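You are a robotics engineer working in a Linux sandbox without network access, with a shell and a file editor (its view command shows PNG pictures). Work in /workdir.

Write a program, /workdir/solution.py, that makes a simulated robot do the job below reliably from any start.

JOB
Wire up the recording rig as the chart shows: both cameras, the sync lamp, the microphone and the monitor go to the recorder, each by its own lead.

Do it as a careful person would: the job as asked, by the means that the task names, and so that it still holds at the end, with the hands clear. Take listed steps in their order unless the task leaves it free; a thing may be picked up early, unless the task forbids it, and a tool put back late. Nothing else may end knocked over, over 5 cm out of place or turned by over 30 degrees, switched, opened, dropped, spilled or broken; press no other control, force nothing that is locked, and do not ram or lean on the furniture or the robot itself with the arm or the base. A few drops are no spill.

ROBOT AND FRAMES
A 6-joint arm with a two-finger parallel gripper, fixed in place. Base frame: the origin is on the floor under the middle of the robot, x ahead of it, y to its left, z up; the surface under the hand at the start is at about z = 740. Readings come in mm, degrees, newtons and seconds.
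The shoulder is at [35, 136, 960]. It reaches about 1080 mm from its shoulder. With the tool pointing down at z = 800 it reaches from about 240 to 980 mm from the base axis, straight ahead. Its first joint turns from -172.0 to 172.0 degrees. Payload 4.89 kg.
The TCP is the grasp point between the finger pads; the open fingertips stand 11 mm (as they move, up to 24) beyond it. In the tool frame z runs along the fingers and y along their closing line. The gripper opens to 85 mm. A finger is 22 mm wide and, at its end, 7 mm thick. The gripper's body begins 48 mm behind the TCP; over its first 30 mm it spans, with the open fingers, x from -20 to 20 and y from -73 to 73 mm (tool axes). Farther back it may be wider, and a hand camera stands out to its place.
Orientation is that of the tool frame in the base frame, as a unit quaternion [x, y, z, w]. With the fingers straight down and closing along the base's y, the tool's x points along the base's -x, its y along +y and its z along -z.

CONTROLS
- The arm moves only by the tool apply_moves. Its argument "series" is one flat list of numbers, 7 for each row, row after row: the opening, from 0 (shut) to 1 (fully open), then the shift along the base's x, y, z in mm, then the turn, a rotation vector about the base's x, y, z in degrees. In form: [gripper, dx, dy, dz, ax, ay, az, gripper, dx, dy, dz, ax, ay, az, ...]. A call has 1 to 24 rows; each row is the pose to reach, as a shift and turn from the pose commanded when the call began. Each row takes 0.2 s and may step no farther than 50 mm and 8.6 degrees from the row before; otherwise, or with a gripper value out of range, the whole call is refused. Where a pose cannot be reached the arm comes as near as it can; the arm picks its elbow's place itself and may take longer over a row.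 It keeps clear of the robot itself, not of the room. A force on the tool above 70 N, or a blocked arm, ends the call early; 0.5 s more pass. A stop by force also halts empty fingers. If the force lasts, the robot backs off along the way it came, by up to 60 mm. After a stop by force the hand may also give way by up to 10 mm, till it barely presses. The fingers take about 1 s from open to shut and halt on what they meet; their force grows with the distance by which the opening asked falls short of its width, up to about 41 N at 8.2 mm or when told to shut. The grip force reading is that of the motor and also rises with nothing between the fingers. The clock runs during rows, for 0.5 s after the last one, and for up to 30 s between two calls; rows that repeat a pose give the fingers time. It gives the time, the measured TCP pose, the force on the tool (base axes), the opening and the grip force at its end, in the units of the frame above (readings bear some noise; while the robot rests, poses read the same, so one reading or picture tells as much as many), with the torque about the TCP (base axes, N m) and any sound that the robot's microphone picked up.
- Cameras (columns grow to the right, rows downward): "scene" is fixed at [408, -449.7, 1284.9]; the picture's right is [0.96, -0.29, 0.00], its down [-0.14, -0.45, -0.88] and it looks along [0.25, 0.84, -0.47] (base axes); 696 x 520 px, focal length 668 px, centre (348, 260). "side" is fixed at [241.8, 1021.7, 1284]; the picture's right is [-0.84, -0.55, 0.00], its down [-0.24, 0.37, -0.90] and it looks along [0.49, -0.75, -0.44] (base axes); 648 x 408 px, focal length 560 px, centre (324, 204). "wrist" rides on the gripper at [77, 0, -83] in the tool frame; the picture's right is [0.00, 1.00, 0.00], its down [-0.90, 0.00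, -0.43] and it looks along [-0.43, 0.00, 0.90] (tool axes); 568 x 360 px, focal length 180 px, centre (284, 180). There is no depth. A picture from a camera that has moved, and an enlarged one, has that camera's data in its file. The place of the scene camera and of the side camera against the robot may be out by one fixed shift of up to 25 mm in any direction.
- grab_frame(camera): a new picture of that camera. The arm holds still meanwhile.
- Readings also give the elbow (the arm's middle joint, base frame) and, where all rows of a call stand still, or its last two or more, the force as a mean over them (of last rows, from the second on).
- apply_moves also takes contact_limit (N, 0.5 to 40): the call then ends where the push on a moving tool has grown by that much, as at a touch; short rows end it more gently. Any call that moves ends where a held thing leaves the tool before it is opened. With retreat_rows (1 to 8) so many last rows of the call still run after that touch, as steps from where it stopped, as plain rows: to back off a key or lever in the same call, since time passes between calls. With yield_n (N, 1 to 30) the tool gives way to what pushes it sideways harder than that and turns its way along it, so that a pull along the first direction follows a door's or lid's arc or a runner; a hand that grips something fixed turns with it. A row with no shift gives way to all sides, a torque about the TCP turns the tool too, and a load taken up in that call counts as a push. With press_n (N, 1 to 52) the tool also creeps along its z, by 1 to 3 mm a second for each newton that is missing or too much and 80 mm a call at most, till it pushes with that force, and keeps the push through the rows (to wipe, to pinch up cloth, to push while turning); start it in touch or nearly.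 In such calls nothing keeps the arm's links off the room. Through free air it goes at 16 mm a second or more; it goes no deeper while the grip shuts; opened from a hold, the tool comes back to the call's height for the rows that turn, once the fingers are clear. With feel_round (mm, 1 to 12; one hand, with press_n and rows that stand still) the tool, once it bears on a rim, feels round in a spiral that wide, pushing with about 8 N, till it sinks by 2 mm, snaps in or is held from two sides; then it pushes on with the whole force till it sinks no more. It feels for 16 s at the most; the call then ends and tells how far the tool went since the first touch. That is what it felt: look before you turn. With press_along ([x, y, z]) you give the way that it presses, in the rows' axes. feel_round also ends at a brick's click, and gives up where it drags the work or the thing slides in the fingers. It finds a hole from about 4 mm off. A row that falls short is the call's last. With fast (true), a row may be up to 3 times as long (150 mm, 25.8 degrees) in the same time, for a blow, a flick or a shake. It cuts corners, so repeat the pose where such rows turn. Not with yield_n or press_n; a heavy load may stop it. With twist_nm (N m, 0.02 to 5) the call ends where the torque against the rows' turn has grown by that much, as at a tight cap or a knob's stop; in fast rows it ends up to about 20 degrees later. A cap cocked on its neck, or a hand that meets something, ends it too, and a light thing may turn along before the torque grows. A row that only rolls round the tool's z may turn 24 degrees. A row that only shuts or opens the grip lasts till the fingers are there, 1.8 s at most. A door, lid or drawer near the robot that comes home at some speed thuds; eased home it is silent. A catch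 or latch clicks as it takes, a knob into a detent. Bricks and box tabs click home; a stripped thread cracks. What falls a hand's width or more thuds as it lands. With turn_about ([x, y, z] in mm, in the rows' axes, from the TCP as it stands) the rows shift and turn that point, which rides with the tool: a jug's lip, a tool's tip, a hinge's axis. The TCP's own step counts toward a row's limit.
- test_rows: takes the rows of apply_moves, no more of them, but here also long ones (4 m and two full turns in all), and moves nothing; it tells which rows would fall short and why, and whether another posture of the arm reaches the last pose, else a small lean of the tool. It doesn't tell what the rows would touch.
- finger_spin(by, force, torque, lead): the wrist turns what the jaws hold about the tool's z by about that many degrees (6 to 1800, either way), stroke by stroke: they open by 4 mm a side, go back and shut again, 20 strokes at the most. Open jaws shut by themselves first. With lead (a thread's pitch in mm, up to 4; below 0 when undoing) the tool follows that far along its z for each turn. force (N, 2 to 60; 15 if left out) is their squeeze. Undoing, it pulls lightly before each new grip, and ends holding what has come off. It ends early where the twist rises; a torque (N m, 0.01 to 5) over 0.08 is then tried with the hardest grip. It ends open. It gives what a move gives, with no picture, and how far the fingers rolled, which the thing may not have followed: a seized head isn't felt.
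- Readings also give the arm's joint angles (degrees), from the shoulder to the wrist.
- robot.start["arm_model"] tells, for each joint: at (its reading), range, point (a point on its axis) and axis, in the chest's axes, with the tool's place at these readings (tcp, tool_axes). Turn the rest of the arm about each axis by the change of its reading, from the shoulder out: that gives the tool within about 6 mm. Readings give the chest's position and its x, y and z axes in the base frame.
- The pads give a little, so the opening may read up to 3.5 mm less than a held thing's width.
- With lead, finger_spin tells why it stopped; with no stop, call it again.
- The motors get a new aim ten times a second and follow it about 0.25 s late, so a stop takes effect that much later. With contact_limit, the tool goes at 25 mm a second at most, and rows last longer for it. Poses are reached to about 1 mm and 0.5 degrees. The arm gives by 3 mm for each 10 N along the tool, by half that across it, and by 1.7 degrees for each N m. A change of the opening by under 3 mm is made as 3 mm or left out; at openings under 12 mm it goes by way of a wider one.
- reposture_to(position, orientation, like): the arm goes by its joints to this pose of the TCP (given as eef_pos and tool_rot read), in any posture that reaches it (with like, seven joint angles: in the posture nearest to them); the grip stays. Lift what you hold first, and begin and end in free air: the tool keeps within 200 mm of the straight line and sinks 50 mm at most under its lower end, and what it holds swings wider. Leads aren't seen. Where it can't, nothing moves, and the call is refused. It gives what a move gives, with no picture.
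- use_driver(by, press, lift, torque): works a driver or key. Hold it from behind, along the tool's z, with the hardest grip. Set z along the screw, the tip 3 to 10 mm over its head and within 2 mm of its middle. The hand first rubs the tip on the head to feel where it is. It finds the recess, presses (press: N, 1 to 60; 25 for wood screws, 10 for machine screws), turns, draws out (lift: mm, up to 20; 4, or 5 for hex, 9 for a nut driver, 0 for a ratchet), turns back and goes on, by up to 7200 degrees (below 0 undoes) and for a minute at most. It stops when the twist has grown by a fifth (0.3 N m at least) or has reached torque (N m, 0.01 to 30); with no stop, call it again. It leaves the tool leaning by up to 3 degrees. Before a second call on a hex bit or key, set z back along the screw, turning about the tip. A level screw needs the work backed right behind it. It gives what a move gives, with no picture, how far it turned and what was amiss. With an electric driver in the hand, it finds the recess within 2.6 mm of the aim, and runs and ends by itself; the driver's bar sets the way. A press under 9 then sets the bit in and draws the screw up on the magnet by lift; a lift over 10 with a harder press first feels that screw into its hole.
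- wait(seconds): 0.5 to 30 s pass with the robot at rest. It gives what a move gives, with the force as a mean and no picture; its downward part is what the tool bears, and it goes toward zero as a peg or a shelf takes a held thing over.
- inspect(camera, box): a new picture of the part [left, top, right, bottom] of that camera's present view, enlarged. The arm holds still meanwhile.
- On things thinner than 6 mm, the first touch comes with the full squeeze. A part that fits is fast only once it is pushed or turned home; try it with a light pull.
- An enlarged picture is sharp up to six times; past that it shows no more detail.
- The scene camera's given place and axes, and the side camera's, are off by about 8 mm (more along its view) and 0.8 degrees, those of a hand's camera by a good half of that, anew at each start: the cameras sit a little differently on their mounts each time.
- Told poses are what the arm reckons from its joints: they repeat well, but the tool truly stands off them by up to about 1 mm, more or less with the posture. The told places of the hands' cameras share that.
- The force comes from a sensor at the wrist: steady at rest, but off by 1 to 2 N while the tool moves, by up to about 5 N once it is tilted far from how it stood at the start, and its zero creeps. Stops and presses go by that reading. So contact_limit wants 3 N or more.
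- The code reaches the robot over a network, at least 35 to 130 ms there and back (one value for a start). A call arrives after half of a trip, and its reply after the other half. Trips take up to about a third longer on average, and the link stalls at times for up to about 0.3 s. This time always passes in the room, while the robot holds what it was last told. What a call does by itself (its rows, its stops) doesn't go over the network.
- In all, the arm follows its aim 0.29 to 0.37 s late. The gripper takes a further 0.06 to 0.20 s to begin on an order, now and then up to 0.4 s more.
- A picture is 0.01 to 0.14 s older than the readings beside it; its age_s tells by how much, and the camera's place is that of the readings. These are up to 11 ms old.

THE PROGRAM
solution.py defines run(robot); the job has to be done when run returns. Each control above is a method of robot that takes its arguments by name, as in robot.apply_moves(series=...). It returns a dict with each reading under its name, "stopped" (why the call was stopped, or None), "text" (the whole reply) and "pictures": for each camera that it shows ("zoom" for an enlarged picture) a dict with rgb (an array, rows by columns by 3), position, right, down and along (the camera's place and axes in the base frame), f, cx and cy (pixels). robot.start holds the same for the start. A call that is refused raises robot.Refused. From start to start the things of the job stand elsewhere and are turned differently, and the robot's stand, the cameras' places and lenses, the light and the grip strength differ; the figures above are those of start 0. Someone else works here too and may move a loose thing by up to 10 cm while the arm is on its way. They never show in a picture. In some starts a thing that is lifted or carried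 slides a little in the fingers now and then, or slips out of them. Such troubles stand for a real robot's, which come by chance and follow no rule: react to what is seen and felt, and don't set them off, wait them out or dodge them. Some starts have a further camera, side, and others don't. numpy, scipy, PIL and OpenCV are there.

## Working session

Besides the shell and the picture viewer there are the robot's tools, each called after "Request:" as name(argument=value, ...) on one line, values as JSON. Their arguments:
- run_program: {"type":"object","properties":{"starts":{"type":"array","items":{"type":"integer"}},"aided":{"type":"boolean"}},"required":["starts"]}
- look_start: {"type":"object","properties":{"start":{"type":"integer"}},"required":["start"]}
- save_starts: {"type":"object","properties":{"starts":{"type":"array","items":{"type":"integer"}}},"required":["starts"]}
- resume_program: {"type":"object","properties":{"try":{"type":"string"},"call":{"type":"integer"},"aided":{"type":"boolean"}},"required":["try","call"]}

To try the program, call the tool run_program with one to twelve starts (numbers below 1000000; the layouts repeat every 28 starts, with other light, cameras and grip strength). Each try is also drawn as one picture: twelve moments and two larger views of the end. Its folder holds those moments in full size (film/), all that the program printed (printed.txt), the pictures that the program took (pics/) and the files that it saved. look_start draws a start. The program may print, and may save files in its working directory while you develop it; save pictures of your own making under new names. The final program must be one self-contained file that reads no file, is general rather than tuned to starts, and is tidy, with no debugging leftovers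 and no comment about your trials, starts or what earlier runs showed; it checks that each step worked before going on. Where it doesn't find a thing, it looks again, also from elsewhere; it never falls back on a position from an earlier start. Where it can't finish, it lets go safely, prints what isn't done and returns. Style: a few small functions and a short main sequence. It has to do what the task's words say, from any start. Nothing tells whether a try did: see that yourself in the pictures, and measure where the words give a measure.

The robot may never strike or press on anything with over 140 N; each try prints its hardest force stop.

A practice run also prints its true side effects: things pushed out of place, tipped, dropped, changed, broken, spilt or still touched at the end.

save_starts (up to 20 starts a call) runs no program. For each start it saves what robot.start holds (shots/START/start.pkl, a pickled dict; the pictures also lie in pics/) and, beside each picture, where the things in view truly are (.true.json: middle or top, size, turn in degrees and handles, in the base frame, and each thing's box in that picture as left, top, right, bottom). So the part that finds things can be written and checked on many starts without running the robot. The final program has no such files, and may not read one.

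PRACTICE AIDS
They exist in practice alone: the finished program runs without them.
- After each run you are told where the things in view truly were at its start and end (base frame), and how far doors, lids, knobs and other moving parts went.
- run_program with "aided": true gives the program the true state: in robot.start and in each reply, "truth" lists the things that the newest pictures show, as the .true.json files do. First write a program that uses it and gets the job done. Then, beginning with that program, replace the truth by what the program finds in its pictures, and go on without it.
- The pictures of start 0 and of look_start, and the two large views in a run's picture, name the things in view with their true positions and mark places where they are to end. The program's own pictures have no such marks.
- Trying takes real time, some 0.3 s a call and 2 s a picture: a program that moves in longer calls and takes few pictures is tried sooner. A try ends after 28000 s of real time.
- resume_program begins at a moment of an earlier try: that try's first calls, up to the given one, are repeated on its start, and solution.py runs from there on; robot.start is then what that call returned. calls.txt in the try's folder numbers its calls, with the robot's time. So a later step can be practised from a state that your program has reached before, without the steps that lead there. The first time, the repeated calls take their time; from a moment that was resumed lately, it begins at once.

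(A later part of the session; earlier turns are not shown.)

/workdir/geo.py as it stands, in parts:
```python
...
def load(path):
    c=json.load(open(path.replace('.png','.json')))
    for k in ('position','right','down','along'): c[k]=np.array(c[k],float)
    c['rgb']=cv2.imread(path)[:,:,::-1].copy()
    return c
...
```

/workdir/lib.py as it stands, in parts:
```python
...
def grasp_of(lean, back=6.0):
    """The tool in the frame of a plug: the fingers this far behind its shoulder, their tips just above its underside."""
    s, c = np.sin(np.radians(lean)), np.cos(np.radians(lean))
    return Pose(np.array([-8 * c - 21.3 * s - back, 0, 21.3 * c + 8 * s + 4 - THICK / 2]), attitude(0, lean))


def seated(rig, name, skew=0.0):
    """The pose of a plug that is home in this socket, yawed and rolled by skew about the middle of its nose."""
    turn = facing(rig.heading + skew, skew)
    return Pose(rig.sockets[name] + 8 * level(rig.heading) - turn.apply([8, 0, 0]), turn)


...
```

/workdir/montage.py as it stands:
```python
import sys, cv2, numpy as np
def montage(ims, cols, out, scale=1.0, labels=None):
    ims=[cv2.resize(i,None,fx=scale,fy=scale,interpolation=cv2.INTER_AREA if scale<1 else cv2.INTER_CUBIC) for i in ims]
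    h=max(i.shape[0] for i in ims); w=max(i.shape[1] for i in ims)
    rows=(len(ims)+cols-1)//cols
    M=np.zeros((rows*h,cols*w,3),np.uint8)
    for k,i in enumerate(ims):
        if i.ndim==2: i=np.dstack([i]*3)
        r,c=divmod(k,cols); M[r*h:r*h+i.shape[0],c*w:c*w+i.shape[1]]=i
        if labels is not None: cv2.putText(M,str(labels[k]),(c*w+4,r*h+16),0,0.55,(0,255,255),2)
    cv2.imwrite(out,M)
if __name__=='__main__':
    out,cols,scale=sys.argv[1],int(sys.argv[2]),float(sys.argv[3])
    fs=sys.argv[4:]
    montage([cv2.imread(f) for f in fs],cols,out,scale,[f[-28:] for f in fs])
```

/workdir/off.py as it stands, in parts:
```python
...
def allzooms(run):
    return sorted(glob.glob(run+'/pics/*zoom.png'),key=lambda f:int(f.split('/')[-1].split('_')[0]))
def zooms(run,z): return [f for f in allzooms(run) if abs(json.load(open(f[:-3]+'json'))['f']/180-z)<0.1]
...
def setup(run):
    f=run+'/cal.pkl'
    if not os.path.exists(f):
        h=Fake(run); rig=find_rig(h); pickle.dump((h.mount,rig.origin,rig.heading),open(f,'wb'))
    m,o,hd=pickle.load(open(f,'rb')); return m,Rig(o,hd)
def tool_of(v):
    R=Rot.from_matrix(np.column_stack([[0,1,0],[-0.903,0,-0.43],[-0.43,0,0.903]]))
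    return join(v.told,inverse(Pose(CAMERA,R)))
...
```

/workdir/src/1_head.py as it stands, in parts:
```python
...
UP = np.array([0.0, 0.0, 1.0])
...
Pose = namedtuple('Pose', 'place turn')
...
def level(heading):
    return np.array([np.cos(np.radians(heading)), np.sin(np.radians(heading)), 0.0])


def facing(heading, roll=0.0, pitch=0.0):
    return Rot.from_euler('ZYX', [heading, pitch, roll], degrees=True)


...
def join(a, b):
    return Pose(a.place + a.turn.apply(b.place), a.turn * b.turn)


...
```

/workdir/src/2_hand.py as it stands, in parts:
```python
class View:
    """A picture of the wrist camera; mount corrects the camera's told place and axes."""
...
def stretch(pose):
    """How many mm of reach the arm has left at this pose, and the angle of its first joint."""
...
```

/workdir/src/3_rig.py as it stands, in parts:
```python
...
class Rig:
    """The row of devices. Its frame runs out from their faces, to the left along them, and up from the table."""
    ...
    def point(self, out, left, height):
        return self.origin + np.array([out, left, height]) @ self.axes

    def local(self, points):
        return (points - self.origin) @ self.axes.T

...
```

```bash
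cd /workdir && python3 lg.py 016_start12; ls runs/016_start12 runs/016_start12/film; cat lg.py ed.py off.py
```

```text
 free [blue, orange, red, white, yellow] {w/o: 3}
red PARK ['microphone', 'MIC'] t 53.5 map00
 look 0.84 [122 34.3 6.5] [95 0 0] | refit 0.72 [122 34.4 6.9] [95 0 0] | grip 0.2 12.9 37.9 | hang 37 34 -531 | hang 32 37 -531 | draped at [240 -560 0] [36.8 -559.5 436.9]
 free [blue, orange, white, yellow] {w/o: 2, w/y: 1}
blue PARK ['white camera', 'CAM 1'] t 113.4 map01
 look 0.82 [64.2 -150.2 6.5] [88 0 0]
 look 0.84 [24.3 -151.6 6.5] [88 0 0]
 cord at [69.1 -241.2 5] 86 | hang 2 105 -456 | hang 3 100 -456 | draped at [240 -475 0] [37.7 -474.2 437.6]
 free [orange, white, yellow] {w/o: 1, w/y: 1}
yellow ['black camera', 'CAM 2'] t 171.6 map02
 look 0.83 [63.1 122.7 6.5] [-113 0 0]
 look 0.83 [100.3 138.2 6.5] [-113 0 0] | refit 0.67 [100.8 138.8 6.8] [-113 0 0] | grip 0.7 16.1 38.2 | hang -7 -6 -529 | hang -7 -9 -530 | draped at [190 -425 0] [189.4 -222.5 437.6] | held 0.53 [0.1 0 0.3] [1.4 1.2 0] 16.1 | push..4.4:15(2) 0.6:8(1)S
yellow ['black camera'] t 275.1 map03
 look 0.83 [184.8 -411.6 8] [-71 0 90] | refit 0.59 [185.9 -411.6 8.5] [-72 0 90] | grip 0.2 12.9 37.6
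 FAILED there is no room to turn the plug over None [193.7 -389.5 28.6]
yellow ['black camera'] t 311.6 map04
 look 0.12 [100.6 -217.2 8] [-54 0 90]
 look 0.24 [43.5 -119.4 8] [-18 0 90]
 cord at [204 -332.6 5] 72 | hang ? | hang ? | draped at [162 -370 0] [162.1 -294.8 106.9]
yellow ['black camera'] t 377.9 map05
 look 0.51 [147.5 -519.1 8] [-66 0 90] | refit 0.29 [144.6 -517.1 10.1] [-58 1 0]
 FAILED the plug is no longer where it was None [156.7 -498.1 62.9]
yellow ['black camera'] t 405.0 map06
 look 0.5 [147.7 -519.2 8] [-66 0 90] | refit 0.3 [144.7 -517.2 10] [-58 1 0]
 FAILED the plug is no longer where it was None [157.4 -497.6 63.4]
 free [orange, white] {w/o: 2}
white ['monitor', 'SCREEN'] t 432.3 map07
 look 0.82 [196.6 149.8 6.5] [-108 0 0] | refit 0.72 [197.6 150.2 7.1] [-108 0 0] | grip 0.5 19.9 38.0 | hang 1 -21 -526 | hang 1 -22 -526 | draped at [196 -374 0] [196.6 -171.9 437.4] | held 0.57 [0.5 0.1 0.9] [0.7 0.6 0] 19.9 | push 9.1:7(1) 9.1:10(1) 8.9:14(1)
 feel True -1.1 [-6.6 0.4 0.4] t: 513.2 
white ['monitor'] t 529.6 map08
 look 0.83 [181.5 -351.9 6.5] [-87 0 0] | refit 0.22 [182.9 -351.5 7] [-87 0 0]
 FAILED the plug is no longer where it was None [182.5 -328.4 60.8]
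white ['monitor'] t 557.8 map09
 look 0.82 [181.6 -351.7 6.5] [-87 0 0] | refit 0.24 [182.9 -351.4 7] [-87 0 0]
 FAILED the plug is no longer where it was None [182.8 -328 61]
white ['monitor'] t 585.9 map10
 look 0.82 [181.8 -351.5 6.5] [-87 0 0] | refit 0.35 [183 -351.3 7] [-87 0 0]
 FAILED the plug is no longer where it was None [183.1 -327.9 61.4]
white ['monitor'] t 614.2 map11
 look 0.83 [181.6 -351.7 6.5] [-87 0 0] | refit 0.69 [182.6 -351.4 7.2] [-87 0 0] | grip 0.2 19.9 37.8 | held 0.57 [0.4 0.1 0.1] [0.4 0.1 0] 19.9 | push..4.2:13(2) 1.0:8(1)S
 free [orange] {}
orange ['sync lamp', 'SYNC'] t 688.0 map12
 look 0.83 [275.1 14.4 6.5] [-70 0 0] | refit 0.66 [276 14.8 6.9] [-70 0 0] | grip 0.1 12.9 38.0 | hang 8 -44 -526 | hang 10 -60 -525 | draped at [190 -20 0] [189.9 183 437.1] | held 0.55 [0 0.7 0.1] [0.2 0.6 0] 12.9 | push..3.2:15(3) 0.0:8(1)S
orange ['SYNC'] t 779.3 map13
 look 0.83 [219.3 -66.6 6.5] [-76 0 0] | refit 0.67 [220.2 -66.3 6.8] [-77 0 0] | grip 0.1 12.9 37.9 | held 0.61 [0.2 0.2 0] [0.1 0.7 0] 12.9 | push..4.2:14(2) 0.6:8(0)S
blue ['white camera', 'CAM 1'] t 853.7 map14
 look 0.28 [-223.7 -459.3 8] [7 0 90]
 look 0.8 [166.9 -561.3 6.5] [-136 0 0] | refit 0.31 [166.5 -561.3 5.9] [-135 3 90]
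 FAILED the plug is no longer where it was None [149.6 -545.5 61.4]
blue ['white camera', 'CAM 1'] t 887.2 map15
 look 0.18 [-225.3 -478.4 6.5] [-21 0 0]
 look 0.79 [167.5 -561.6 6.5] [-136 0 0] | refit 0.32 [166.9 -561.5 5.9] [-135 4 90]
 FAILED the plug is no longer where it was None [150.2 -545.6 61.4]
blue ['white camera', 'CAM 1'] t 923.1 map16
 look 0.17 [-224.8 -477.2 6.5] [-20 0 0]
 look 0.8 [167.5 -561.8 6.5] [-136 0 0] | refit 0.32 [167.1 -561.6 5.7] [-135 4 90]
 FAILED the plug is no longer where it was None [149.9 -546.2 61.9]
blue ['white camera', 'CAM 1'] t 959.0 map17
 look 0.26 [-223.8 -459.2 8] [8 0 90]
 look 0.8 [167.2 -561.2 6.5] [-136 0 0] | refit 0.48 [168.1 -560.6 7.4] [-136 2 0] | grip 0.6 16.1 37.4 | hang 9 -116 -512 | hang 9 -111 -514 | draped at [202 37 0] [201.7 239.8 436.5] | held 0.59 [3.9 0.7 -1.6] [0.1 1 0] 16.1 | push..2.4:15(1) -1.4:9(0)S
red ['microphone', 'MIC'] t 1066.4 map18
 look 0.82 [-284.7 -560.4 6.5] [-1 0 0] | refit 0.72 [-284.9 -559.8 6.6] [-1 0 0] | grip 0.7 12.9 37.5 | hang 1 -42 -536 | hang -18 -53 -535 | draped at [196 -107 0] [195.9 95.9 437.2] | held 0.59 [0.2 0.7 0.1] [0 0.9 0] 12.9 | push..2.6:15(3) -1.2:8(1)S
red ['MIC'] t 1161.1 map19
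 look 0.83 [281.6 -149.2 6.5] [-108 0 0] | refit 0.18 [282.8 -148.4 7.1] [-108 0 0]
 FAILED the plug is no longer where it was None [273.9 -126.4 61.9]
red ['MIC'] t 1188.2 map20
 look 0.82 [281.6 -149.5 6.5] [-108 0 0] | refit 0.14 [282.9 -148.5 6.8] [-108 0 0]
 FAILED the plug is no longer where it was None [275.2 -126.6 61.7]
red ['MIC'] t 1216.2 map21
 look 0.82 [281.7 -149.3 6.5] [-108 0 0] | refit 0.14 [282.8 -148.5 6.8] [-108 0 0]
 FAILED the plug is no longer where it was None [273.7 -127.5 61.2] | ok0.6 | ok0.5 | ok0.7
 seen CAM 1 0.0 [0 0 0]
 seen CAM 1 0.0 [0 0 0]
 seen CAM 1 0.0 [0 0 0] | ok0.2
 seen MIC 0.0 [0 0 0]
 seen MIC 0.0 [0 0 0]
 seen MIC 0.0 [0 0 0] | ok0.6 | ok0.8 | ok0.5
 seen black camera 0.0 [0 0 0]
 seen black camera 0.0 [0 0 0]
 seen black camera 0.0 [0 0 0]
TIME real 1236 cpu 53 {'apply_moves': (530, 1031), 'inspect': (156, 131), 'grab_frame': (16, 21)}
runs/016_start12:
calls.txt
film
film.png
log.txt
map00.png
map01.png
map02.png
map03.png
map04.png
map05.png
map06.png
map07.png
map08.png
map09.png
map10.png
map11.png
map12.png
map13.png
map14.png
map15.png
map16.png
map17.png
map18.png
map19.png
map20.png
map21.png
pics
printed.txt
solution.py

runs/016_start12/film:
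00_0s.png
01_50s.png
02_118s.png
03_178s.png
04_258s.png
05_372s.png
06_530s.png
07_659s.png
08_764s.png
09_948s.png
10_1103s.png
11_1271s.png
import sys,re
run=sys.argv[1]; a=int(sys.argv[2]) if len(sys.argv)>2 else 0; b=int(sys.argv[3]) if len(sys.argv)>3 else 9999
out=[]
for l in open(f'runs/{run}/log.txt'):
    l=re.sub(r' +',' ',l.rstrip()).replace('[ ','[').replace(' ]',']').replace('-0.','0.').replace('. ',' ').replace('.]',']')
    k=l.split()[0] if l.split() else ''
    if k=='peek':
        m=re.findall(r'array\(\[([^\]]*)\]\), (\d+), ([-\d.]+)',l); m=[x for x in m if float(x[0].split(',')[2])<-100]
        l=' hang '+(m[0][0].replace('.','').replace(',','') if m else '?')
    if k=='push' and l.endswith('S') : l=' push..'+' '.join(l.split()[-2:])
    if k=='STOP' or k=='REPOSTURE': l=l[:60]+' '+' '.join(p for p in l.split('|')[1:] if not re.match(r' (tool_rot|torque|mean force|grip_w|grasp_f|elbow|chest|truth|joint a|joints a|stopped in row .: the force)',p))[:260]
    if k=='feel': l=l[:40]
    if k=="free": l=l.replace("'","")
    if k=="FAILED": l=re.sub(r"stopped in row.*?(?=\[)","G ",l)
    if k=="free" and l.endswith("[] {}"): continue
    if k=="seen" and float(l.split("[")[0].split()[-1])>0.6: l=" ok"+l.split("[")[1].split()[0]; k="held"
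    if k in('refit','grip','hang','peek','draped','held','push') and out: out[-1]+=' |'+l
    else: out.append(l)
for o in out[a:b]: print(o)
def sub(f,a,b):
    f='/workdir/src/'+f; s=open(f).read(); assert s.count(a)==1,(f,s.count(a),a); open(f,'w').write(s.replace(a,b))
def between(f,a,b,new):
    f='/workdir/src/'+f; s=open(f).read(); i=s.index(a); j=s.index(b,i+1) if b else len(s); open(f,'w').write(s[:i]+new+s[j:])
import glob,sys,json,os,pickle,builtins
builtins.log=lambda *a:None
from lib import *
from montage import montage
import geo
np.set_printoptions(suppress=True, linewidth=200, precision=1)
def ps(p): return '%s %s' % (p.place.round(1), p.turn.as_euler('ZYX', degrees=True).round(1))
builtins.ps=ps
L={l.colour:l for l in CHART}
def allzooms(run):
    return sorted(glob.glob(run+'/pics/*zoom.png'),key=lambda f:int(f.split('/')[-1].split('_')[0]))
def zooms(run,z): return [f for f in allzooms(run) if abs(json.load(open(f[:-3]+'json'))['f']/180-z)<0.1]
class Fake:
    def __init__(s,run): s.Z=allzooms(run); s.mount=np.zeros(6)
    def go(s,*a,**k): return True
    travel=move=go
    def look(s,*a): return View(geo.load(s.Z.pop(0)),s.mount)
def setup(run):
    f=run+'/cal.pkl'
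    if not os.path.exists(f):
        h=Fake(run); rig=find_rig(h); pickle.dump((h.mount,rig.origin,rig.heading),open(f,'wb'))
    m,o,hd=pickle.load(open(f,'rb')); return m,Rig(o,hd)
def tool_of(v):
    R=Rot.from_matrix(np.column_stack([[0,1,0],[-0.903,0,-0.43],[-0.43,0,0.903]]))
    return join(v.told,inverse(Pose(CAMERA,R)))
def draw(v,lead,p,like=False):
    im=v.rgb[:,:,::-1].copy()
    if like: im=cv2.cvtColor(np.clip(likeness(v,lead.colour)*150,0,255).astype(np.uint8),cv2.COLOR_GRAY2BGR)
    for part in plug_parts(lead.kind):
        pts,n=outline(v,part,p)
        for q in v.pixel(p.place+p.turn.apply(pts)): cv2.circle(im,(int(q[0]),int(q[1])),1,(255,0,255),-1)
    return im
```

```bash
cd /workdir && cat montage.py && cat > t_refit.py <<'EOF'
from off import *
run='runs/'+sys.argv[1]
m,rig=setup(run)
Z=zooms(run,5)
ims=[]
for f in Z:
    v=View(geo.load(f),m); print(f, rig.local(tool_of(v).place))
    ims.append(cv2.resize(v.rgb[:,:,::-1],None,fx=0.5,fy=0.5))
n=5
while len(ims)%n: ims.append(ims[0]*0)
cv2.imwrite('v/a.png',np.vstack([np.hstack(ims[i:i+n]) for i in range(0,len(ims),n)]))
print(ims[0].shape)
EOF
python3 t_refit.py 016_start12
```

```text
import sys, cv2, numpy as np
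def montage(ims, cols, out, scale=1.0, labels=None):
    ims=[cv2.resize(i,None,fx=scale,fy=scale,interpolation=cv2.INTER_AREA if scale<1 else cv2.INTER_CUBIC) for i in ims]
    h=max(i.shape[0] for i in ims); w=max(i.shape[1] for i in ims)
    rows=(len(ims)+cols-1)//cols
    M=np.zeros((rows*h,cols*w,3),np.uint8)
    for k,i in enumerate(ims):
        if i.ndim==2: i=np.dstack([i]*3)
        r,c=divmod(k,cols); M[r*h:r*h+i.shape[0],c*w:c*w+i.shape[1]]=i
        if labels is not None: cv2.putText(M,str(labels[k]),(c*w+4,r*h+16),0,0.55,(0,255,255),2)
    cv2.imwrite(out,M)
if __name__=='__main__':
    out,cols,scale=sys.argv[1],int(sys.argv[2]),float(sys.argv[3])
    fs=sys.argv[4:]
    montage([cv2.imread(f) for f in fs],cols,out,scale,[f[-28:] for f in fs])
runs/016_start12/pics/059_zoom.png [118.7  11.   60.8]
runs/016_start12/pics/136_zoom.png [ 89.7 158.5  61.3]
runs/016_start12/pics/197_zoom.png [ 191.8 -390.2   63.2]
runs/016_start12/pics/252_zoom.png [ 155.9 -498.1   63. ]
runs/016_start12/pics/269_zoom.png [ 156.6 -497.5   63.4]
runs/016_start12/pics/285_zoom.png [188.1 171.8  61.5]
runs/016_start12/pics/336_zoom.png [ 181.5 -328.6   61. ]
runs/016_start12/pics/352_zoom.png [ 182.1 -328.4   61.4]
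runs/016_start12/pics/368_zoom.png [ 182.2 -328.1   61.5]
runs/016_start12/pics/384_zoom.png [ 182.3 -328.3   61.4]
runs/016_start12/pics/427_zoom.png [282.9  36.4  61.5]
runs/016_start12/pics/479_zoom.png [223.8 -44.1  61. ]
runs/016_start12/pics/526_zoom.png [ 148.8 -545.6   61.4]
runs/016_start12/pics/545_zoom.png [ 149.6 -545.6   61.6]
runs/016_start12/pics/563_zoom.png [ 149.4 -546.4   62.1]
runs/016_start12/pics/582_zoom.png [ 149.  -545.6   62.1]
runs/016_start12/pics/636_zoom.png [-262.6 -560.8   60.8]
runs/016_start12/pics/691_zoom.png [ 273.1 -126.7   61.9]
runs/016_start12/pics/706_zoom.png [ 274.5 -126.7   61.8]
runs/016_start12/pics/722_zoom.png [ 273.1 -127.6   61.2]
(180, 284, 3)
```

View /workdir/v/a.png

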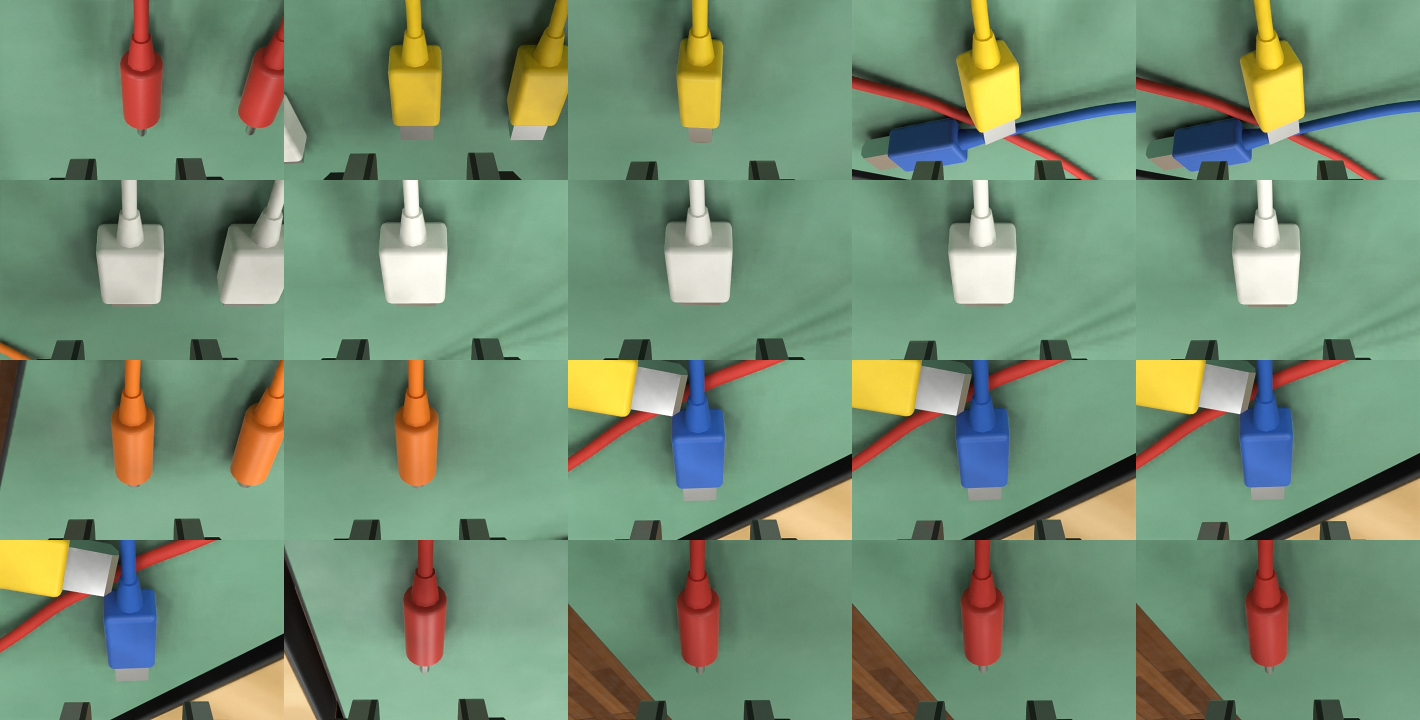

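```bash
cd /workdir && ls runs/016_start22/film && python3 - <<'EOF'
import cv2,glob
from montage import montage
fs=sorted(glob.glob('runs/016_start22/film/*.png'))
ims=[cv2.imread(f) for f in fs[1:12]]
print(ims[0].shape)
montage(ims,4,'v/a.png',0.55,[f.split('/')[-1] for f in fs[1:12]])
EOF
```

```text
00_0s.png
01_49s.png
02_93s.png
03_140s.png
04_197s.png
05_282s.png
06_406s.png
07_523s.png
08_612s.png
09_722s.png
10_805s.png
11_953s.png
(400, 640, 3)
```

View /workdir/v/a.png

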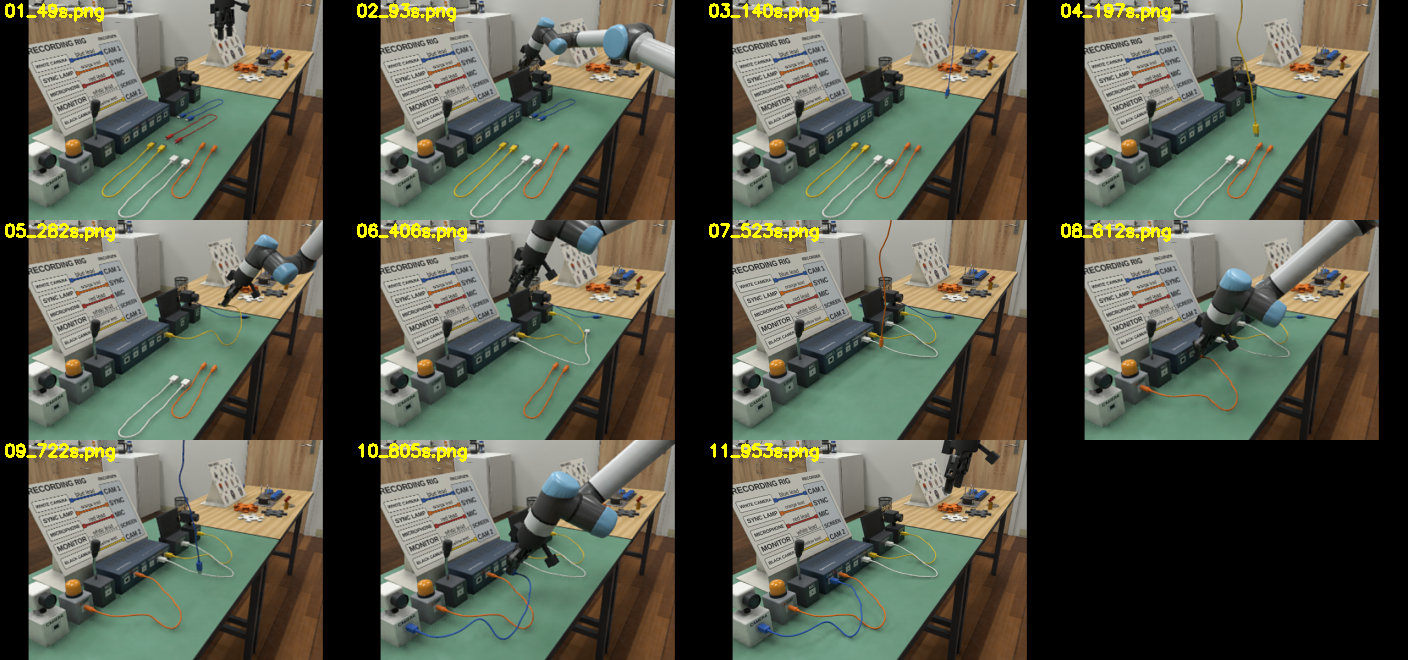

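```bash
cd /workdir && sed -n 60,85p runs/016_start22/calls.txt | cut -c1-260; cat runs/016_start22/printed.txt | cut -c1-600 | tail -20; python3 - <<'EOF'
import cv2,glob
from montage import montage
fs=['runs/016_start22/map%02d.png'%i for i in (0,1,2,8)]
montage([cv2.imread(f) for f in fs],2,'v/a.png',0.55,[f[-9:] for f in fs])
EOF
```

```text
60 83.6 s apply_moves
61 86.8 s apply_moves
62 89.6 s apply_moves
63 91.2 s apply_moves
64 92.7 s apply_moves
65 94.6 s apply_moves
66 97.5 s apply_moves
67 97.5 s inspect
68 100.4 s apply_moves
69 100.4 s inspect
70 103.1 s apply_moves
71 103.2 s inspect
72 108.1 s apply_moves
73 109.4 s apply_moves
74 109.4 s inspect
75 110.8 s apply_moves
76 112.1 s apply_moves
77 112.2 s inspect
78 116.2 s apply_moves
79 118.2 s apply_moves
80 118.3 s inspect
81 120.0 s apply_moves
82 121.2 s apply_moves
83 122.7 s apply_moves
84 124.0 s apply_moves
85 125.8 s apply_moves
not done: ['microphone', 'MIC']
```

View /workdir/v/a.png

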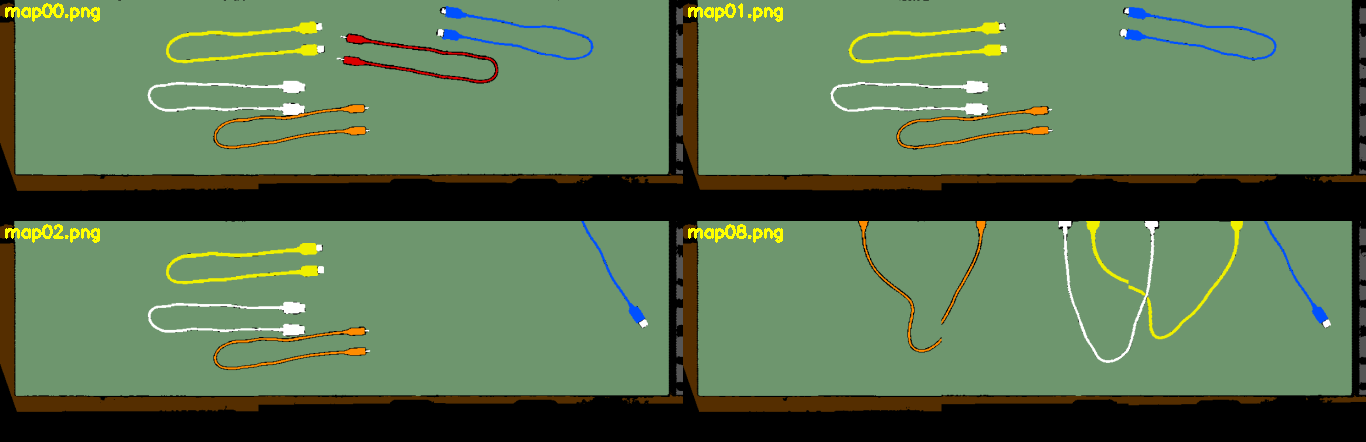

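```bash
cd /workdir && grep -n "push 13.9\|push $\|push  *SHORT\|seen white" -A0 runs/016_start14/log.txt | cut -c1-300; grep -n "push" runs/016_start14/log.txt | tail -4 | cut -c1-200; cat t_reach.py; python3 - <<'EOF'
from off import *
run='runs/016_start14'
Z=allzooms(run)
fs=[f for f in Z if 525<int(f.split('/')[-1].split('_')[0])<640]
fs=[f for f in fs if json.load(open(f[:-3]+'json'))['f']/180>4]
montage([cv2.imread(f) for f in fs],5,'v/a.png',0.5,[f[-12:] for f in fs])
EOF
```

```text
105:  push 13.9:3(1) 12.9:4(1) 1.8:2(1) 1.4:4(1) -0.1:5(1) -0.7:7(0) -0.9:9(0) -1.3:12(2) -1.7:14(2) -2.4:17(5) -2.9:20(5) -3.3:23(5) -3.3:27(4) 
--
107:  seen white camera 0.54 [-11.8   2.    0. ]
--
109:  seen white camera 0.54 [-11.9   1.9   0. ]
--
118:  seen white camera 0.53 [-11.9   1.9   0. ]
--
120:  seen white camera 0.55 [-11.7   2.    0. ]
105:  push 13.9:3(1) 12.9:4(1) 1.8:2(1) 1.4:4(1) -0.1:5(1) -0.7:7(0) -0.9:9(0) -1.3:12(2) -1.7:14(2) -2.4:17(5) -2.9:20(5) -3.3:23(5) -3.3:27(4) 
106:  push  
108:  push  
119:  push  
from off import *
R=pickle.load(open('rigs.pkl','rb'))
for s,(sc,mid,hd,cam) in R.items():
    rig=Rig(np.array(mid),0)
    best=[]
    for back in (6,12,18):
        best.append(max((round(stretch(join(seated(rig,'white camera'),grasp_of(l,back)))[0]),l) for l in range(25,70,5)))
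    if best[0][0]<25:
        row=[]
        for yaw,roll in [(3,0),(6,0),(10,0),(0,3),(0,6),(0,10),(0,20),(0,30),(3,3)]:
            turn=facing(yaw,roll); p=Pose(rig.sockets['white camera']+8*level(0)-turn.apply([8,0,0]),turn)
            row.append(((yaw,roll),max(round(stretch(join(p,grasp_of(l,6)))[0]) for l in range(25,70,5))-best[0][0]))
        print(s,mid[:2],best,row)
for r in ['011_start16','005_start18','011_start25','014_start0']:
    try:
        m,rig=setup('runs/'+r); print(r,rig.origin,rig.heading,[round(stretch(join(seated(rig,'white camera'),grasp_of(l,6)))[0]) for l in range(25,70,5)])
    except Exception as e: print(r,repr(e))
```

View /workdir/v/a.png

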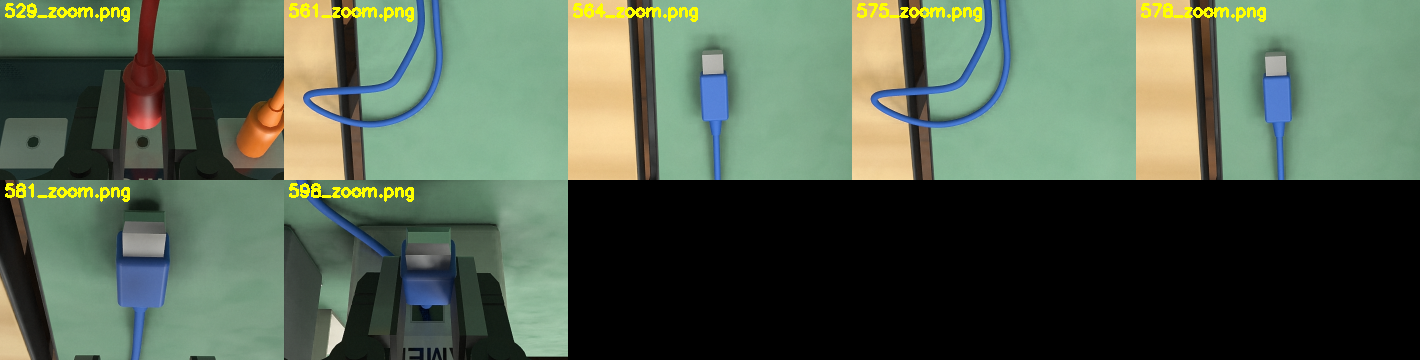

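```bash
cd /workdir
cat > t_reach.py <<'EOF'
from off import *
R=pickle.load(open('rigs.pkl','rb'))
for s,(sc,mid,hd,cam) in R.items():
    T=json.load(open(glob.glob(f'shots/{s}/pics/*scene.true.json')[0])) if 0 else None
    rig=Rig(np.array(mid),hd)
    best=[]
    for back in (6,14,20):
        best.append(max((round(stretch(join(seated(rig,'white camera'),grasp_of(l,back)))[0]),l) for l in range(25,85,5)))
    row=[]
    if best[0][0]<15:
        for yaw,roll in [(6,0),(10,0),(0,5),(0,20)]:
            turn=facing(hd+yaw,roll); p=Pose(rig.sockets['white camera']+8*level(hd)-turn.apply([8,0,0]),turn)
            row.append(((yaw,roll),max(round(stretch(join(p,grasp_of(l,6)))[0]) for l in range(25,55,5))-best[0][0]))
        row.append([round(stretch(join(seated(rig,'white camera'),grasp_of(l,6)))[0]) for l in range(30,85,10)])
    park=join(Pose(rig.point(-283,-500,6),facing(hd)),grasp_of(30))
    print(s,np.round(mid[:2]),hd,best,round(stretch(park)[0]),row)
EOF
python3 t_reach.py; grep -B3 -A12 "^blue" runs/016_start16/log.txt | grep "push\|held\|STOP" | cut -c1-200| head -20;  grep "SHORT" runs/016_start25/log.txt | cut -c1-200
```

```text
0 [786. 336.] 0 [(16, 55), (21, 55), (25, 50)] 35 []
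1 [650. 320.] 0 [(107, 50), (111, 50), (114, 50)] 166 []
2 [710. 386.] 0 [(19, 50), (23, 50), (26, 50)] 119 []
3 [746. 332.] 0 [(43, 55), (48, 55), (52, 50)] 74 []
4 [662. 370.] 0 [(57, 50), (61, 50), (64, 50)] 164 []
5 [698. 326.] 0 [(76, 50), (80, 50), (83, 55)] 120 []
6 [702. 376.] 0 [(31, 55), (36, 50), (39, 50)] 125 []
7 [658. 426.] 0 [(10, 50), (14, 50), (17, 50)] 176 [((6, 0), 16), ((10, 0), 26), ((0, 5), 10), ((0, 20), 42), [-8, 5, 10, 5, -12, -45]]
8 [802. 260.] 0 [(65, 55), (70, 55), (74, 55)] 2 []
9 [658. 418.] 0 [(17, 50), (21, 50), (24, 50)] 175 []
10 [702. 420.] 0 [(-6, 50), (-2, 50), (1, 50)] 131 [((6, 0), 15), ((10, 0), 25), ((0, 5), 10), ((0, 20), 40), [-26, -12, -6, -11, -28, -59]]
11 [638. 432.] 0 [(14, 50), (18, 50), (20, 50)] 197 [((6, 0), 16), ((10, 0), 26), ((0, 5), 10), ((0, 20), 43), [-4, 9, 14, 9, -9, -42]]
12 [762. 330.] 0 [(36, 50), (40, 55), (44, 50)] 57 []
13 [650. 376.] 0 [(58, 50), (62, 50), (65, 50)] 177 []
14 [702. 370.] 0 [(37, 50), (41, 50), (44, 50)] 124 []
15 [670. 356.] 0 [(65, 50), (69, 50), (72, 50)] 154 []
16 [670. 502.] 0 [(-63, 50), (-59, 50), (-57, 50)] 167 [((6, 0), 16), ((10, 0), 26), ((0, 5), 10), ((0, 20), 43), [-81, -68, -63, -67, -84, -117]]
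17 [750. 368.] 0 [(12, 50), (16, 55), (20, 50)] 76 [((6, 0), 14), ((10, 0), 23), ((0, 5), 9), ((0, 20), 37), [-10, 5, 12, 8, -9, -39]]
18 [702. 424.] 0 [(-10, 55), (-6, 55), (-3, 55)] 131 [((6, 0), 16), ((10, 0), 25), ((0, 5), 10), ((0, 20), 41), [-30, -16, -10, -14, -31, -63]]
19 [694. 324.] 0 [(80, 50), (84, 50), (87, 50)] 124 []
20 [658. 382.] 0 [(49, 50), (53, 50), (56, 50)] 170 []
21 [754. 336.] 0 [(35, 55), (40, 55), (44, 50)] 66 []
22 [826. 302.] 0 [(17, 55), (22, 55), (26, 55)] -12 []
23 [818. 282.] 0 [(38, 55), (43, 55), (47, 55)] -8 []
24 [674. 220.] 0 [(177, 50), (181, 50), (185, 50)] 114 []
25 [750. 342.] 0 [(33, 50), (38, 50), (41, 50)] 72 []
26 [650. 426.] 0 [(14, 50), (18, 50), (20, 50)] 184 [((6, 0), 16), ((10, 0), 25), ((0, 5), 10), ((0, 20), 42), [-4, 9, 14, 9, -9, -42]]
27 [666. 316.] 0 [(102, 50), (106, 50), (109, 50)] 150 []
  held 0.63 [ 1.6  1.3 -0.1] [ 0.  -0.5 -0. ] 12.9
  push 9.5:4(1) 8.8:6(1) 6.2:4(0) 5.7:6(1) 4.8:8(1) 4.4:10(1) 4.0:13(1) 3.2:15(3) -0.3:8(1)S 
  held 0.64 [2.5 1.4 0.3] [-0. -3. -0.] 16.1
  push 7.6:2(0) 7.4:7(2) 7.2:10(3) 7.2:13(4) 7.0:17(4) 
  push  
  held 0.63 [ 0.8  1.1 -0.9] [-0.1  3.4 -0. ] 16.1
  push 7.5:5(2) 7.4:9(3) 7.3:12(3) 7.2:15(4) 
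  push  
  held 0.53 [ 1.2  1.1 -0.6] [-0.1  5.1 -0.2] 16.1
  push 9.2:4(2) 8.8:7(3) 7.9:10(4) 7.8:14(5) 7.6:18(5) 
  push  
  held 0.63 [1.1 1.4 1. ] [-0.  -1.3 -0.1] 16.1
  push 7.8:3(2) 7.6:7(1) 7.5:10(3) 7.3:14(3) 7.3:17(4) 
  push  
  push 8.0:2(2) 7.6:5(2) 7.6:6(3) 7.5:10(2) 7.5:10(3) SHORT
```

```bash
cd /workdir && for s in 1 16 25 22 14 12; do awk '/^(blue|yellow|white|red|orange)/{c=$1} /push [0-9]/{print c, $0}' runs/016_start$s/log.txt | grep "^blue\|^yellow" | cut -c1-170; done; cat src/exp2.py src/exp3.py | head -50
```

```text
yellow   push 10.8:3(1) 9.4:5(1) 7.3:3(0) 6.6:6(1) 6.3:7(1) 5.3:10(2) 4.6:13(2) 4.2:15(2) 0.3:9(1)S 
yellow   push 11.2:5(1) 10.8:6(1) 8.5:5(1) 8.2:7(2) 7.8:10(1) 6.8:13(2) 6.3:16(2) 5.8:17(3) 1.8:10(1)S 
yellow   push 11.8:2(2) 10.6:4(1) 9.8:5(1) 7.6:4(0) 6.9:6(0) 6.4:8(1) 5.5:10(1) 5.3:13(2) 1.3:9(0)S 
blue   push 7.6:2(0) 7.4:7(2) 7.2:10(3) 7.2:13(4) 7.0:17(4) 
blue   push 7.5:5(2) 7.4:9(3) 7.3:12(3) 7.2:15(4) 
blue   push 9.2:4(2) 8.8:7(3) 7.9:10(4) 7.8:14(5) 7.6:18(5) 
blue   push 7.8:3(2) 7.6:7(1) 7.5:10(3) 7.3:14(3) 7.3:17(4) 
yellow   push 11.5:2(0) 10.7:4(0) 9.9:6(1) 7.9:3(0) 7.2:7(1) 6.7:9(1) 6.0:12(2) 5.5:13(1) 2.0:8(1)S 
blue   push 8.0:2(2) 7.6:5(2) 7.6:6(3) 7.5:10(2) 7.5:10(3) SHORT
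blue   push 6.7:3(2) 5.9:5(0) 4.9:6(1) 2.8:4(1) 2.2:7(2) 1.9:9(1) 1.3:11(1) 0.8:14(2) -3.5:9(1)S 
blue   push 8.6:3(2) 7.9:5(1) 5.5:3(1) 5.0:5(1) 4.1:8(1) 3.6:10(0) 2.9:14(1) 2.6:15(1) -1.9:10(1)S 
yellow   push 10.3:3(0) 9.3:5(1) 7.5:3(1) 6.5:5(0) 6.0:8(1) 5.4:11(1) 4.5:14(1) 1.4:11(0)S 
yellow   push 12.1:2(2) 10.8:4(2) 9.8:5(2) 9.3:6(1) 7.2:5(2) 6.7:7(2) 5.9:10(2) 5.2:13(2) 4.3:15(1) 0.6:9(1)S 
blue   push 9.4:3(1) 8.4:5(1) 7.5:6(1) 5.1:4(0) 4.5:8(1) 4.1:10(2) 3.4:13(3) 2.9:15(2) -1.2:9(1)S 
blue   push 8.1:4(3) 7.2:5(1) 5.1:5(1) 4.7:7(1) 3.7:9(1) 3.3:11(1) 3.0:15(2) 2.3:18(2) -1.8:13(0)S 
yellow   push 10.5:3(1) 9.9:5(0) 7.4:3(0) 6.7:5(1) 5.6:8(1) 5.3:9(1) 4.9:13(2) 1.8:10(1)S 
yellow   push 12.3:3(2) 11.2:4(3) 10.4:5(1) 7.9:4(1) 7.4:6(1) 6.4:10(1) 5.7:12(1) 5.3:14(2) 2.0:8(1)S 
blue   push 13.9:3(1) 12.9:4(1) 1.8:2(1) 1.4:4(1) -0.1:5(1) -0.7:7(0) -0.9:9(0) -1.3:12(2) -1.7:14(2) -2.4:17(5) -2.9:20(5) -3.3:23(5) -3.3:27(4) 
yellow   push 11.2:3(2) 9.7:5(1) 7.7:3(1) 7.2:5(2) 6.3:7(2) 5.8:9(2) 5.1:13(2) 4.4:15(2) 0.6:8(1)S 
blue   push 9.6:2(3) 8.6:4(1) 7.4:6(1) 5.2:4(1) 4.8:6(0) 4.0:8(1) 3.5:11(1) 2.8:14(3) 2.4:15(1) -1.4:9(0)S 
def snap(hand):
    r = hand.robot.grab_frame(camera='scene')
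    log('  truth', [(t['centre'], t['yaw'], t['foot_top_z']) for t in r.get('truth', []) if t['name'] == CUR[0] + ' plug'], 'hand', hand.pose.place, angles(hand.pose))
CUR = ['']
def run(robot):
    hand = Hand(robot)
    rig = find_rig(hand)
    for n in sorted(SOCKETS, key=lambda n: SOCKETS[n][0]):
        if n != 'PHONES': rig.sockets[n] = measure_socket(hand, rig, n)
    for lead in [CHART[k] for k in (1, 2, 3, 4, 0)]:
        CUR[0] = lead.colour
        for name in (lead.device, lead.socket):
            hand.opening = 85
            s = Survey(hand, rig)
            for guess in sorted(s.plugs(lead)[:2], key=lambda p: -rig.local(p.place)[0]):
                if any(np.linalg.norm(guess.place[:2] - rig.sockets[n][:2]) < 45 for n in (lead.device,) if n in rig.filled): continue
                try:
                    log(lead.colour, name, 't', hand.reply['t'], ps(guess))
                    held = pick_up(hand, rig, lead, guess, name)
                    if name == lead.device: lay_out(hand, rig, s, lead, name)
                    held = carry(hand, rig, lead, held, name)
                    plug_in(hand, rig, lead, held, name)
                    snap(hand)
                    break
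                except Failed as e:
                    log('FAILED', e, hand.reply['stopped']); hand.grip(40)
    hand.travel([450, 330, 1050], attitude(0, 0))
def run(robot):
    hand = Hand(robot); hand.opening = 0
    log(hand.pose.place, hand.force, hand.reply['grip_width'])
    for k in range(8):
        hand.nudge(1.5 * level(0))
        t = [t['centre'] for t in robot.grab_frame(camera='wrist')['truth'] if t['name'] == 'blue plug']
        log(hand.pose.place, hand.force, hand.reply['torque'], 'snap' in hand.reply['text'], t)
    for k in range(9):
        hand.nudge(-2.5 * level(0))
        t = [t['centre'] for t in robot.grab_frame(camera='wrist')['truth'] if t['name'] == 'blue plug']
        log(hand.pose.place, hand.force, 'snap' in hand.reply['text'], t)
```

```bash
cd /workdir && ls shots/16 shots/16/pics; python3 - <<'EOF'
import json,glob
for f in sorted(glob.glob('shots/16/pics/*true.json'))[:1]:
    T=json.load(open(f)); T=T if isinstance(T,list) else T.get('things',T)
    for t in T: print(str(t)[:230])
EOF
```

```text
shots/16:
pics
start.pkl

shots/16/pics:
000_scene.json
000_scene.png
000_scene.true.json
000_side.json
000_side.png
000_side.true.json
000_wrist.json
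000_wrist.png
000_wrist.true.json
{'name': 'blue lead', 'centre': [543.0, 191.0, 744.0], 'corners': [[568.0, 314.0, 747.0], [493.0, 95.0, 742.0], [515.0, 85.0, 742.0], [604.0, 300.0, 746.0]], 'top_z': 747.0, 'box': [382, 248, 492, 286]}
{'name': 'blue plug', 'centre': [576.0, 336.0, 747.0], 'size': [16.0, 13.0, 51.0], 'yaw': -19.0, 'tilt': 89, 'foot_top_z': [740.0, 754.0], 'box': [370, 283, 398, 298]}
{'name': 'blue plug', 'centre': [612.0, 322.0, 746.0], 'size': [16.0, 13.0, 51.0], 'yaw': -19.0, 'tilt': 90, 'foot_top_z': [740.0, 753.0], 'box': [355, 275, 382, 289]}
{'name': 'orange lead', 'centre': [538.0, 600.0, 746.0], 'corners': [[523.0, 699.0, 744.0], [513.0, 478.0, 746.0], [553.0, 479.0, 746.0], [572.0, 692.0, 745.0]], 'top_z': 756.0, 'box': [237, 332, 374, 426]}
{'name': 'orange plug', 'centre': [514.0, 456.0, 746.0], 'size': [13.0, 13.0, 48.0], 'yaw': -179.0, 'tilt': 90, 'foot_top_z': [740.0, 753.0], 'box': [371, 325, 390, 343]}
{'name': 'orange plug', 'centre': [554.0, 457.0, 746.0], 'size': [13.0, 13.0, 48.0], 'yaw': -179.0, 'tilt': 90, 'foot_top_z': [740.0, 753.0], 'box': [346, 318, 366, 335]}
{'name': 'red lead', 'centre': [510.0, 313.0, 743.0], 'corners': [[478.0, 434.0, 746.0], [441.0, 417.0, 746.0], [541.0, 205.0, 742.0], [570.0, 221.0, 742.0]], 'top_z': 746.0, 'box': [410, 266, 446, 334]}
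{'name': 'red plug', 'centre': [432.0, 439.0, 746.0], 'size': [13.0, 13.0, 52.0], 'yaw': 24.0, 'tilt': 90, 'foot_top_z': [740.0, 753.0], 'box': [435, 334, 445, 356]}
{'name': 'red plug', 'centre': [468.0, 456.0, 746.0], 'size': [13.0, 13.0, 52.0], 'yaw': 24.0, 'tilt': 90, 'foot_top_z': [740.0, 753.0], 'box': [405, 332, 416, 353]}
{'name': 'white lead', 'centre': [445.0, 718.0, 743.0], 'corners': [[433.0, 828.0, 742.0], [405.0, 818.0, 742.0], [454.0, 593.0, 746.0], [493.0, 602.0, 746.0]], 'top_z': 746.0, 'box': [258, 389, 369, 520]}
{'name': 'white plug', 'centre': [459.0, 572.0, 746.0], 'size': [20.0, 13.0, 47.0], 'yaw': -167.0, 'tilt': 90, 'foot_top_z': [740.0, 753.0], 'box': [362, 374, 384, 399]}
{'name': 'white plug', 'centre': [498.0, 581.0, 746.0], 'size': [20.0, 13.0, 47.0], 'yaw': -167.0, 'tilt': 90, 'foot_top_z': [740.0, 753.0], 'box': [332, 369, 353, 392]}
{'name': 'yellow lead', 'centre': [579.0, 728.0, 743.0], 'corners': [[588.0, 837.0, 742.0], [564.0, 839.0, 742.0], [556.0, 613.0, 746.0], [594.0, 599.0, 746.0]], 'top_z': 746.0, 'box': [132, 363, 289, 488]}
{'name': 'yellow plug', 'centre': [548.0, 591.0, 746.0], 'size': [16.0, 13.0, 51.0], 'yaw': 160.0, 'tilt': 90, 'foot_top_z': [740.0, 753.0], 'box': [287, 360, 324, 381]}
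{'name': 'yellow plug', 'centre': [586.0, 577.0, 746.0], 'size': [16.0, 13.0, 51.0], 'yaw': 160.0, 'tilt': 90, 'foot_top_z': [740.0, 753.0], 'box': [270, 347, 306, 367]}
```

```bash
cd /workdir && ls runs | tr '\n' ' '; python3 - <<'EOF'
import json,glob
names=set()
for f in sorted(glob.glob('shots/16/pics/*true.json')):
    T=json.load(open(f)); T=T if isinstance(T,list) else T.get('things',T)
    names|={t['name'] for t in T}
print(names)
EOF
```

```text
003_start0 004_start0 005_start0 005_start1 005_start12 005_start13 005_start18 005_start23 005_start24 005_start4 006_start25 007_start25 008_start25 009_start25 010_start25 011_start16 011_start25 011_start4 012_start1 012_start25 013_start1 014_start0 014_start1 014_start25 015_start1 016_start1 016_start12 016_start14 016_start16 016_start22 016_start25 {'blue lead', 'white lead', 'red lead', 'orange plug', 'blue plug', 'yellow lead', 'white plug', 'orange lead', 'yellow plug', 'red plug'}
```

```bash
cd /workdir && cat geo.py | head -30; python3 - <<'EOF'
from off import *
m,rig=setup('runs/016_start22'); print(rig.origin,rig.heading)
for lane in (-475,-505,-555):
  for lean in (30,40,48):
    tool=join(Pose(rig.point(-284.6,lane,6),facing(-3)),grasp_of(lean))
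    left,swing=stretch(tool); f=tool.turn.apply(UP); w=tool.place-242*f; link=np.cross(f,level(swing+90)); link/=np.linalg.norm(link)
    print(lane,lean,round(left),round(swing),'tcp',rig.local(tool.place),'W2',rig.local(w),'W1',rig.local(w-100*link),'fore',rig.local(w-100*link-134*level(swing+90)))
R=pickle.load(open('rigs.pkl','rb'))
ims=[]
for s in range(28):
    v=View(geo.load(f'shots/{s}/pics/000_scene.png'),np.zeros(6))
    ims.append(cv2.resize(v.rgb[:,:,::-1],None,fx=0.29,fy=0.29,interpolation=cv2.INTER_AREA))
montage(ims,7,'v/a.png',1.0,list(range(28)))
EOF
```

```text
import numpy as np, json, cv2, pickle
def load(path):
    c=json.load(open(path.replace('.png','.json')))
    for k in ('position','right','down','along'): c[k]=np.array(c[k],float)
    c['rgb']=cv2.imread(path)[:,:,::-1].copy()
    return c
def ray(c,u,v):
    d=c['along']+c['right']*(u-c['cx'])/c['f']+c['down']*(v-c['cy'])/c['f']
    return d/np.linalg.norm(d)
def onz(c,u,v,z):
    d=ray(c,u,v); return c['position']+d*(z-c['position'][2])/d[2]
def onx(c,u,v,x):
    d=ray(c,u,v); return c['position']+d*(x-c['position'][0])/d[0]
def proj(c,P):
    d=np.asarray(P,float)-c['position']; z=d@c['along']
    return np.stack([c['cx']+c['f']*(d@c['right'])/z,c['cy']+c['f']*(d@c['down'])/z],-1)
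def tri(obs):
    A=np.zeros((3,3));b=np.zeros(3)
    for c,u,v in obs:
        d=ray(c,u,v);M=np.eye(3)-np.outer(d,d);A+=M;b+=M@c['position']
    return np.linalg.solve(A,b)
def rectify(pics, origin, ex, ey, size):
    """plane image: pixel (i,j) <-> origin + j*ex + i*ey"""
    H,W=size; out=np.zeros((H,W,3),np.uint8)
    jj,ii=np.meshgrid(np.arange(W),np.arange(H))
    P=np.array(origin,float)+jj[...,None]*np.array(ex,float)+ii[...,None]*np.array(ey,float)
    for c in pics:
        uv=(proj(c,P)-0.5).astype(np.float32); h,w=c['rgb'].shape[:2]
        ok=(uv[...,0]>-0.6)&(uv[...,0]<w-0.4)&(uv[...,1]>-0.6)&(uv[...,1]<h-0.4)&((P-c['position'])@c['along']>0)
        im=cv2.remap(c['rgb'],uv[...,0],uv[...,1],cv2.INTER_LINEAR,borderMode=cv2.BORDER_REPLICATE)
[799.8 320.9 740. ] -0.012366767032058244
-475 30 22 -18 tcp [-261.1 -473.8   25.9] W2 [-140.2 -467.5  235.5] W1 [ -57.2 -440.3  186.8] fore [ -15.6 -567.7  186.8]
-475 40 46 -19 tcp [-258.8 -473.7   25. ] W2 [-103.5 -465.5  210.3] W1 [ -29.8 -440.6  147.5] fore [  13.2 -567.5  147.5]
-475 48 59 -19 tcp [-257.5 -473.6   23.7] W2 [ -77.9 -464.2  185.6] W1 [ -13.3 -441.7  112.7] fore [  30.9 -568.2  112.7]
-505 30 16 -20 tcp [-261.1 -503.8   25.9] W2 [-140.2 -497.5  235.5] W1 [ -57.9 -467.6  187.2] fore [ -12.3 -593.6  187.2]
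-505 40 41 -21 tcp [-258.8 -503.7   25. ] W2 [-103.5 -495.5  210.3] W1 [ -30.4 -468.   147.9] fore [  16.9 -593.4  147.9]
-505 48 53 -21 tcp [-257.5 -503.6   23.7] W2 [ -77.9 -494.2  185.6] W1 [ -13.7 -469.3  113. ] fore [  34.7 -594.3  113. ]
-555 30 6 -23 tcp [-261.1 -553.8   25.9] W2 [-140.2 -547.5  235.5] W1 [ -59.3 -513.2  187.8] fore [  -7.1 -636.7  187.8]
-555 40 30 -24 tcp [-258.8 -553.7   25. ] W2 [-103.5 -545.5  210.3] W1 [ -31.5 -513.9  148.6] fore [  22.5 -636.5  148.6]
-555 48 42 -24 tcp [-257.5 -553.6   23.7] W2 [ -77.9 -544.2  185.6] W1 [ -14.5 -515.5  113.7] fore [  40.7 -637.6  113.7]
```

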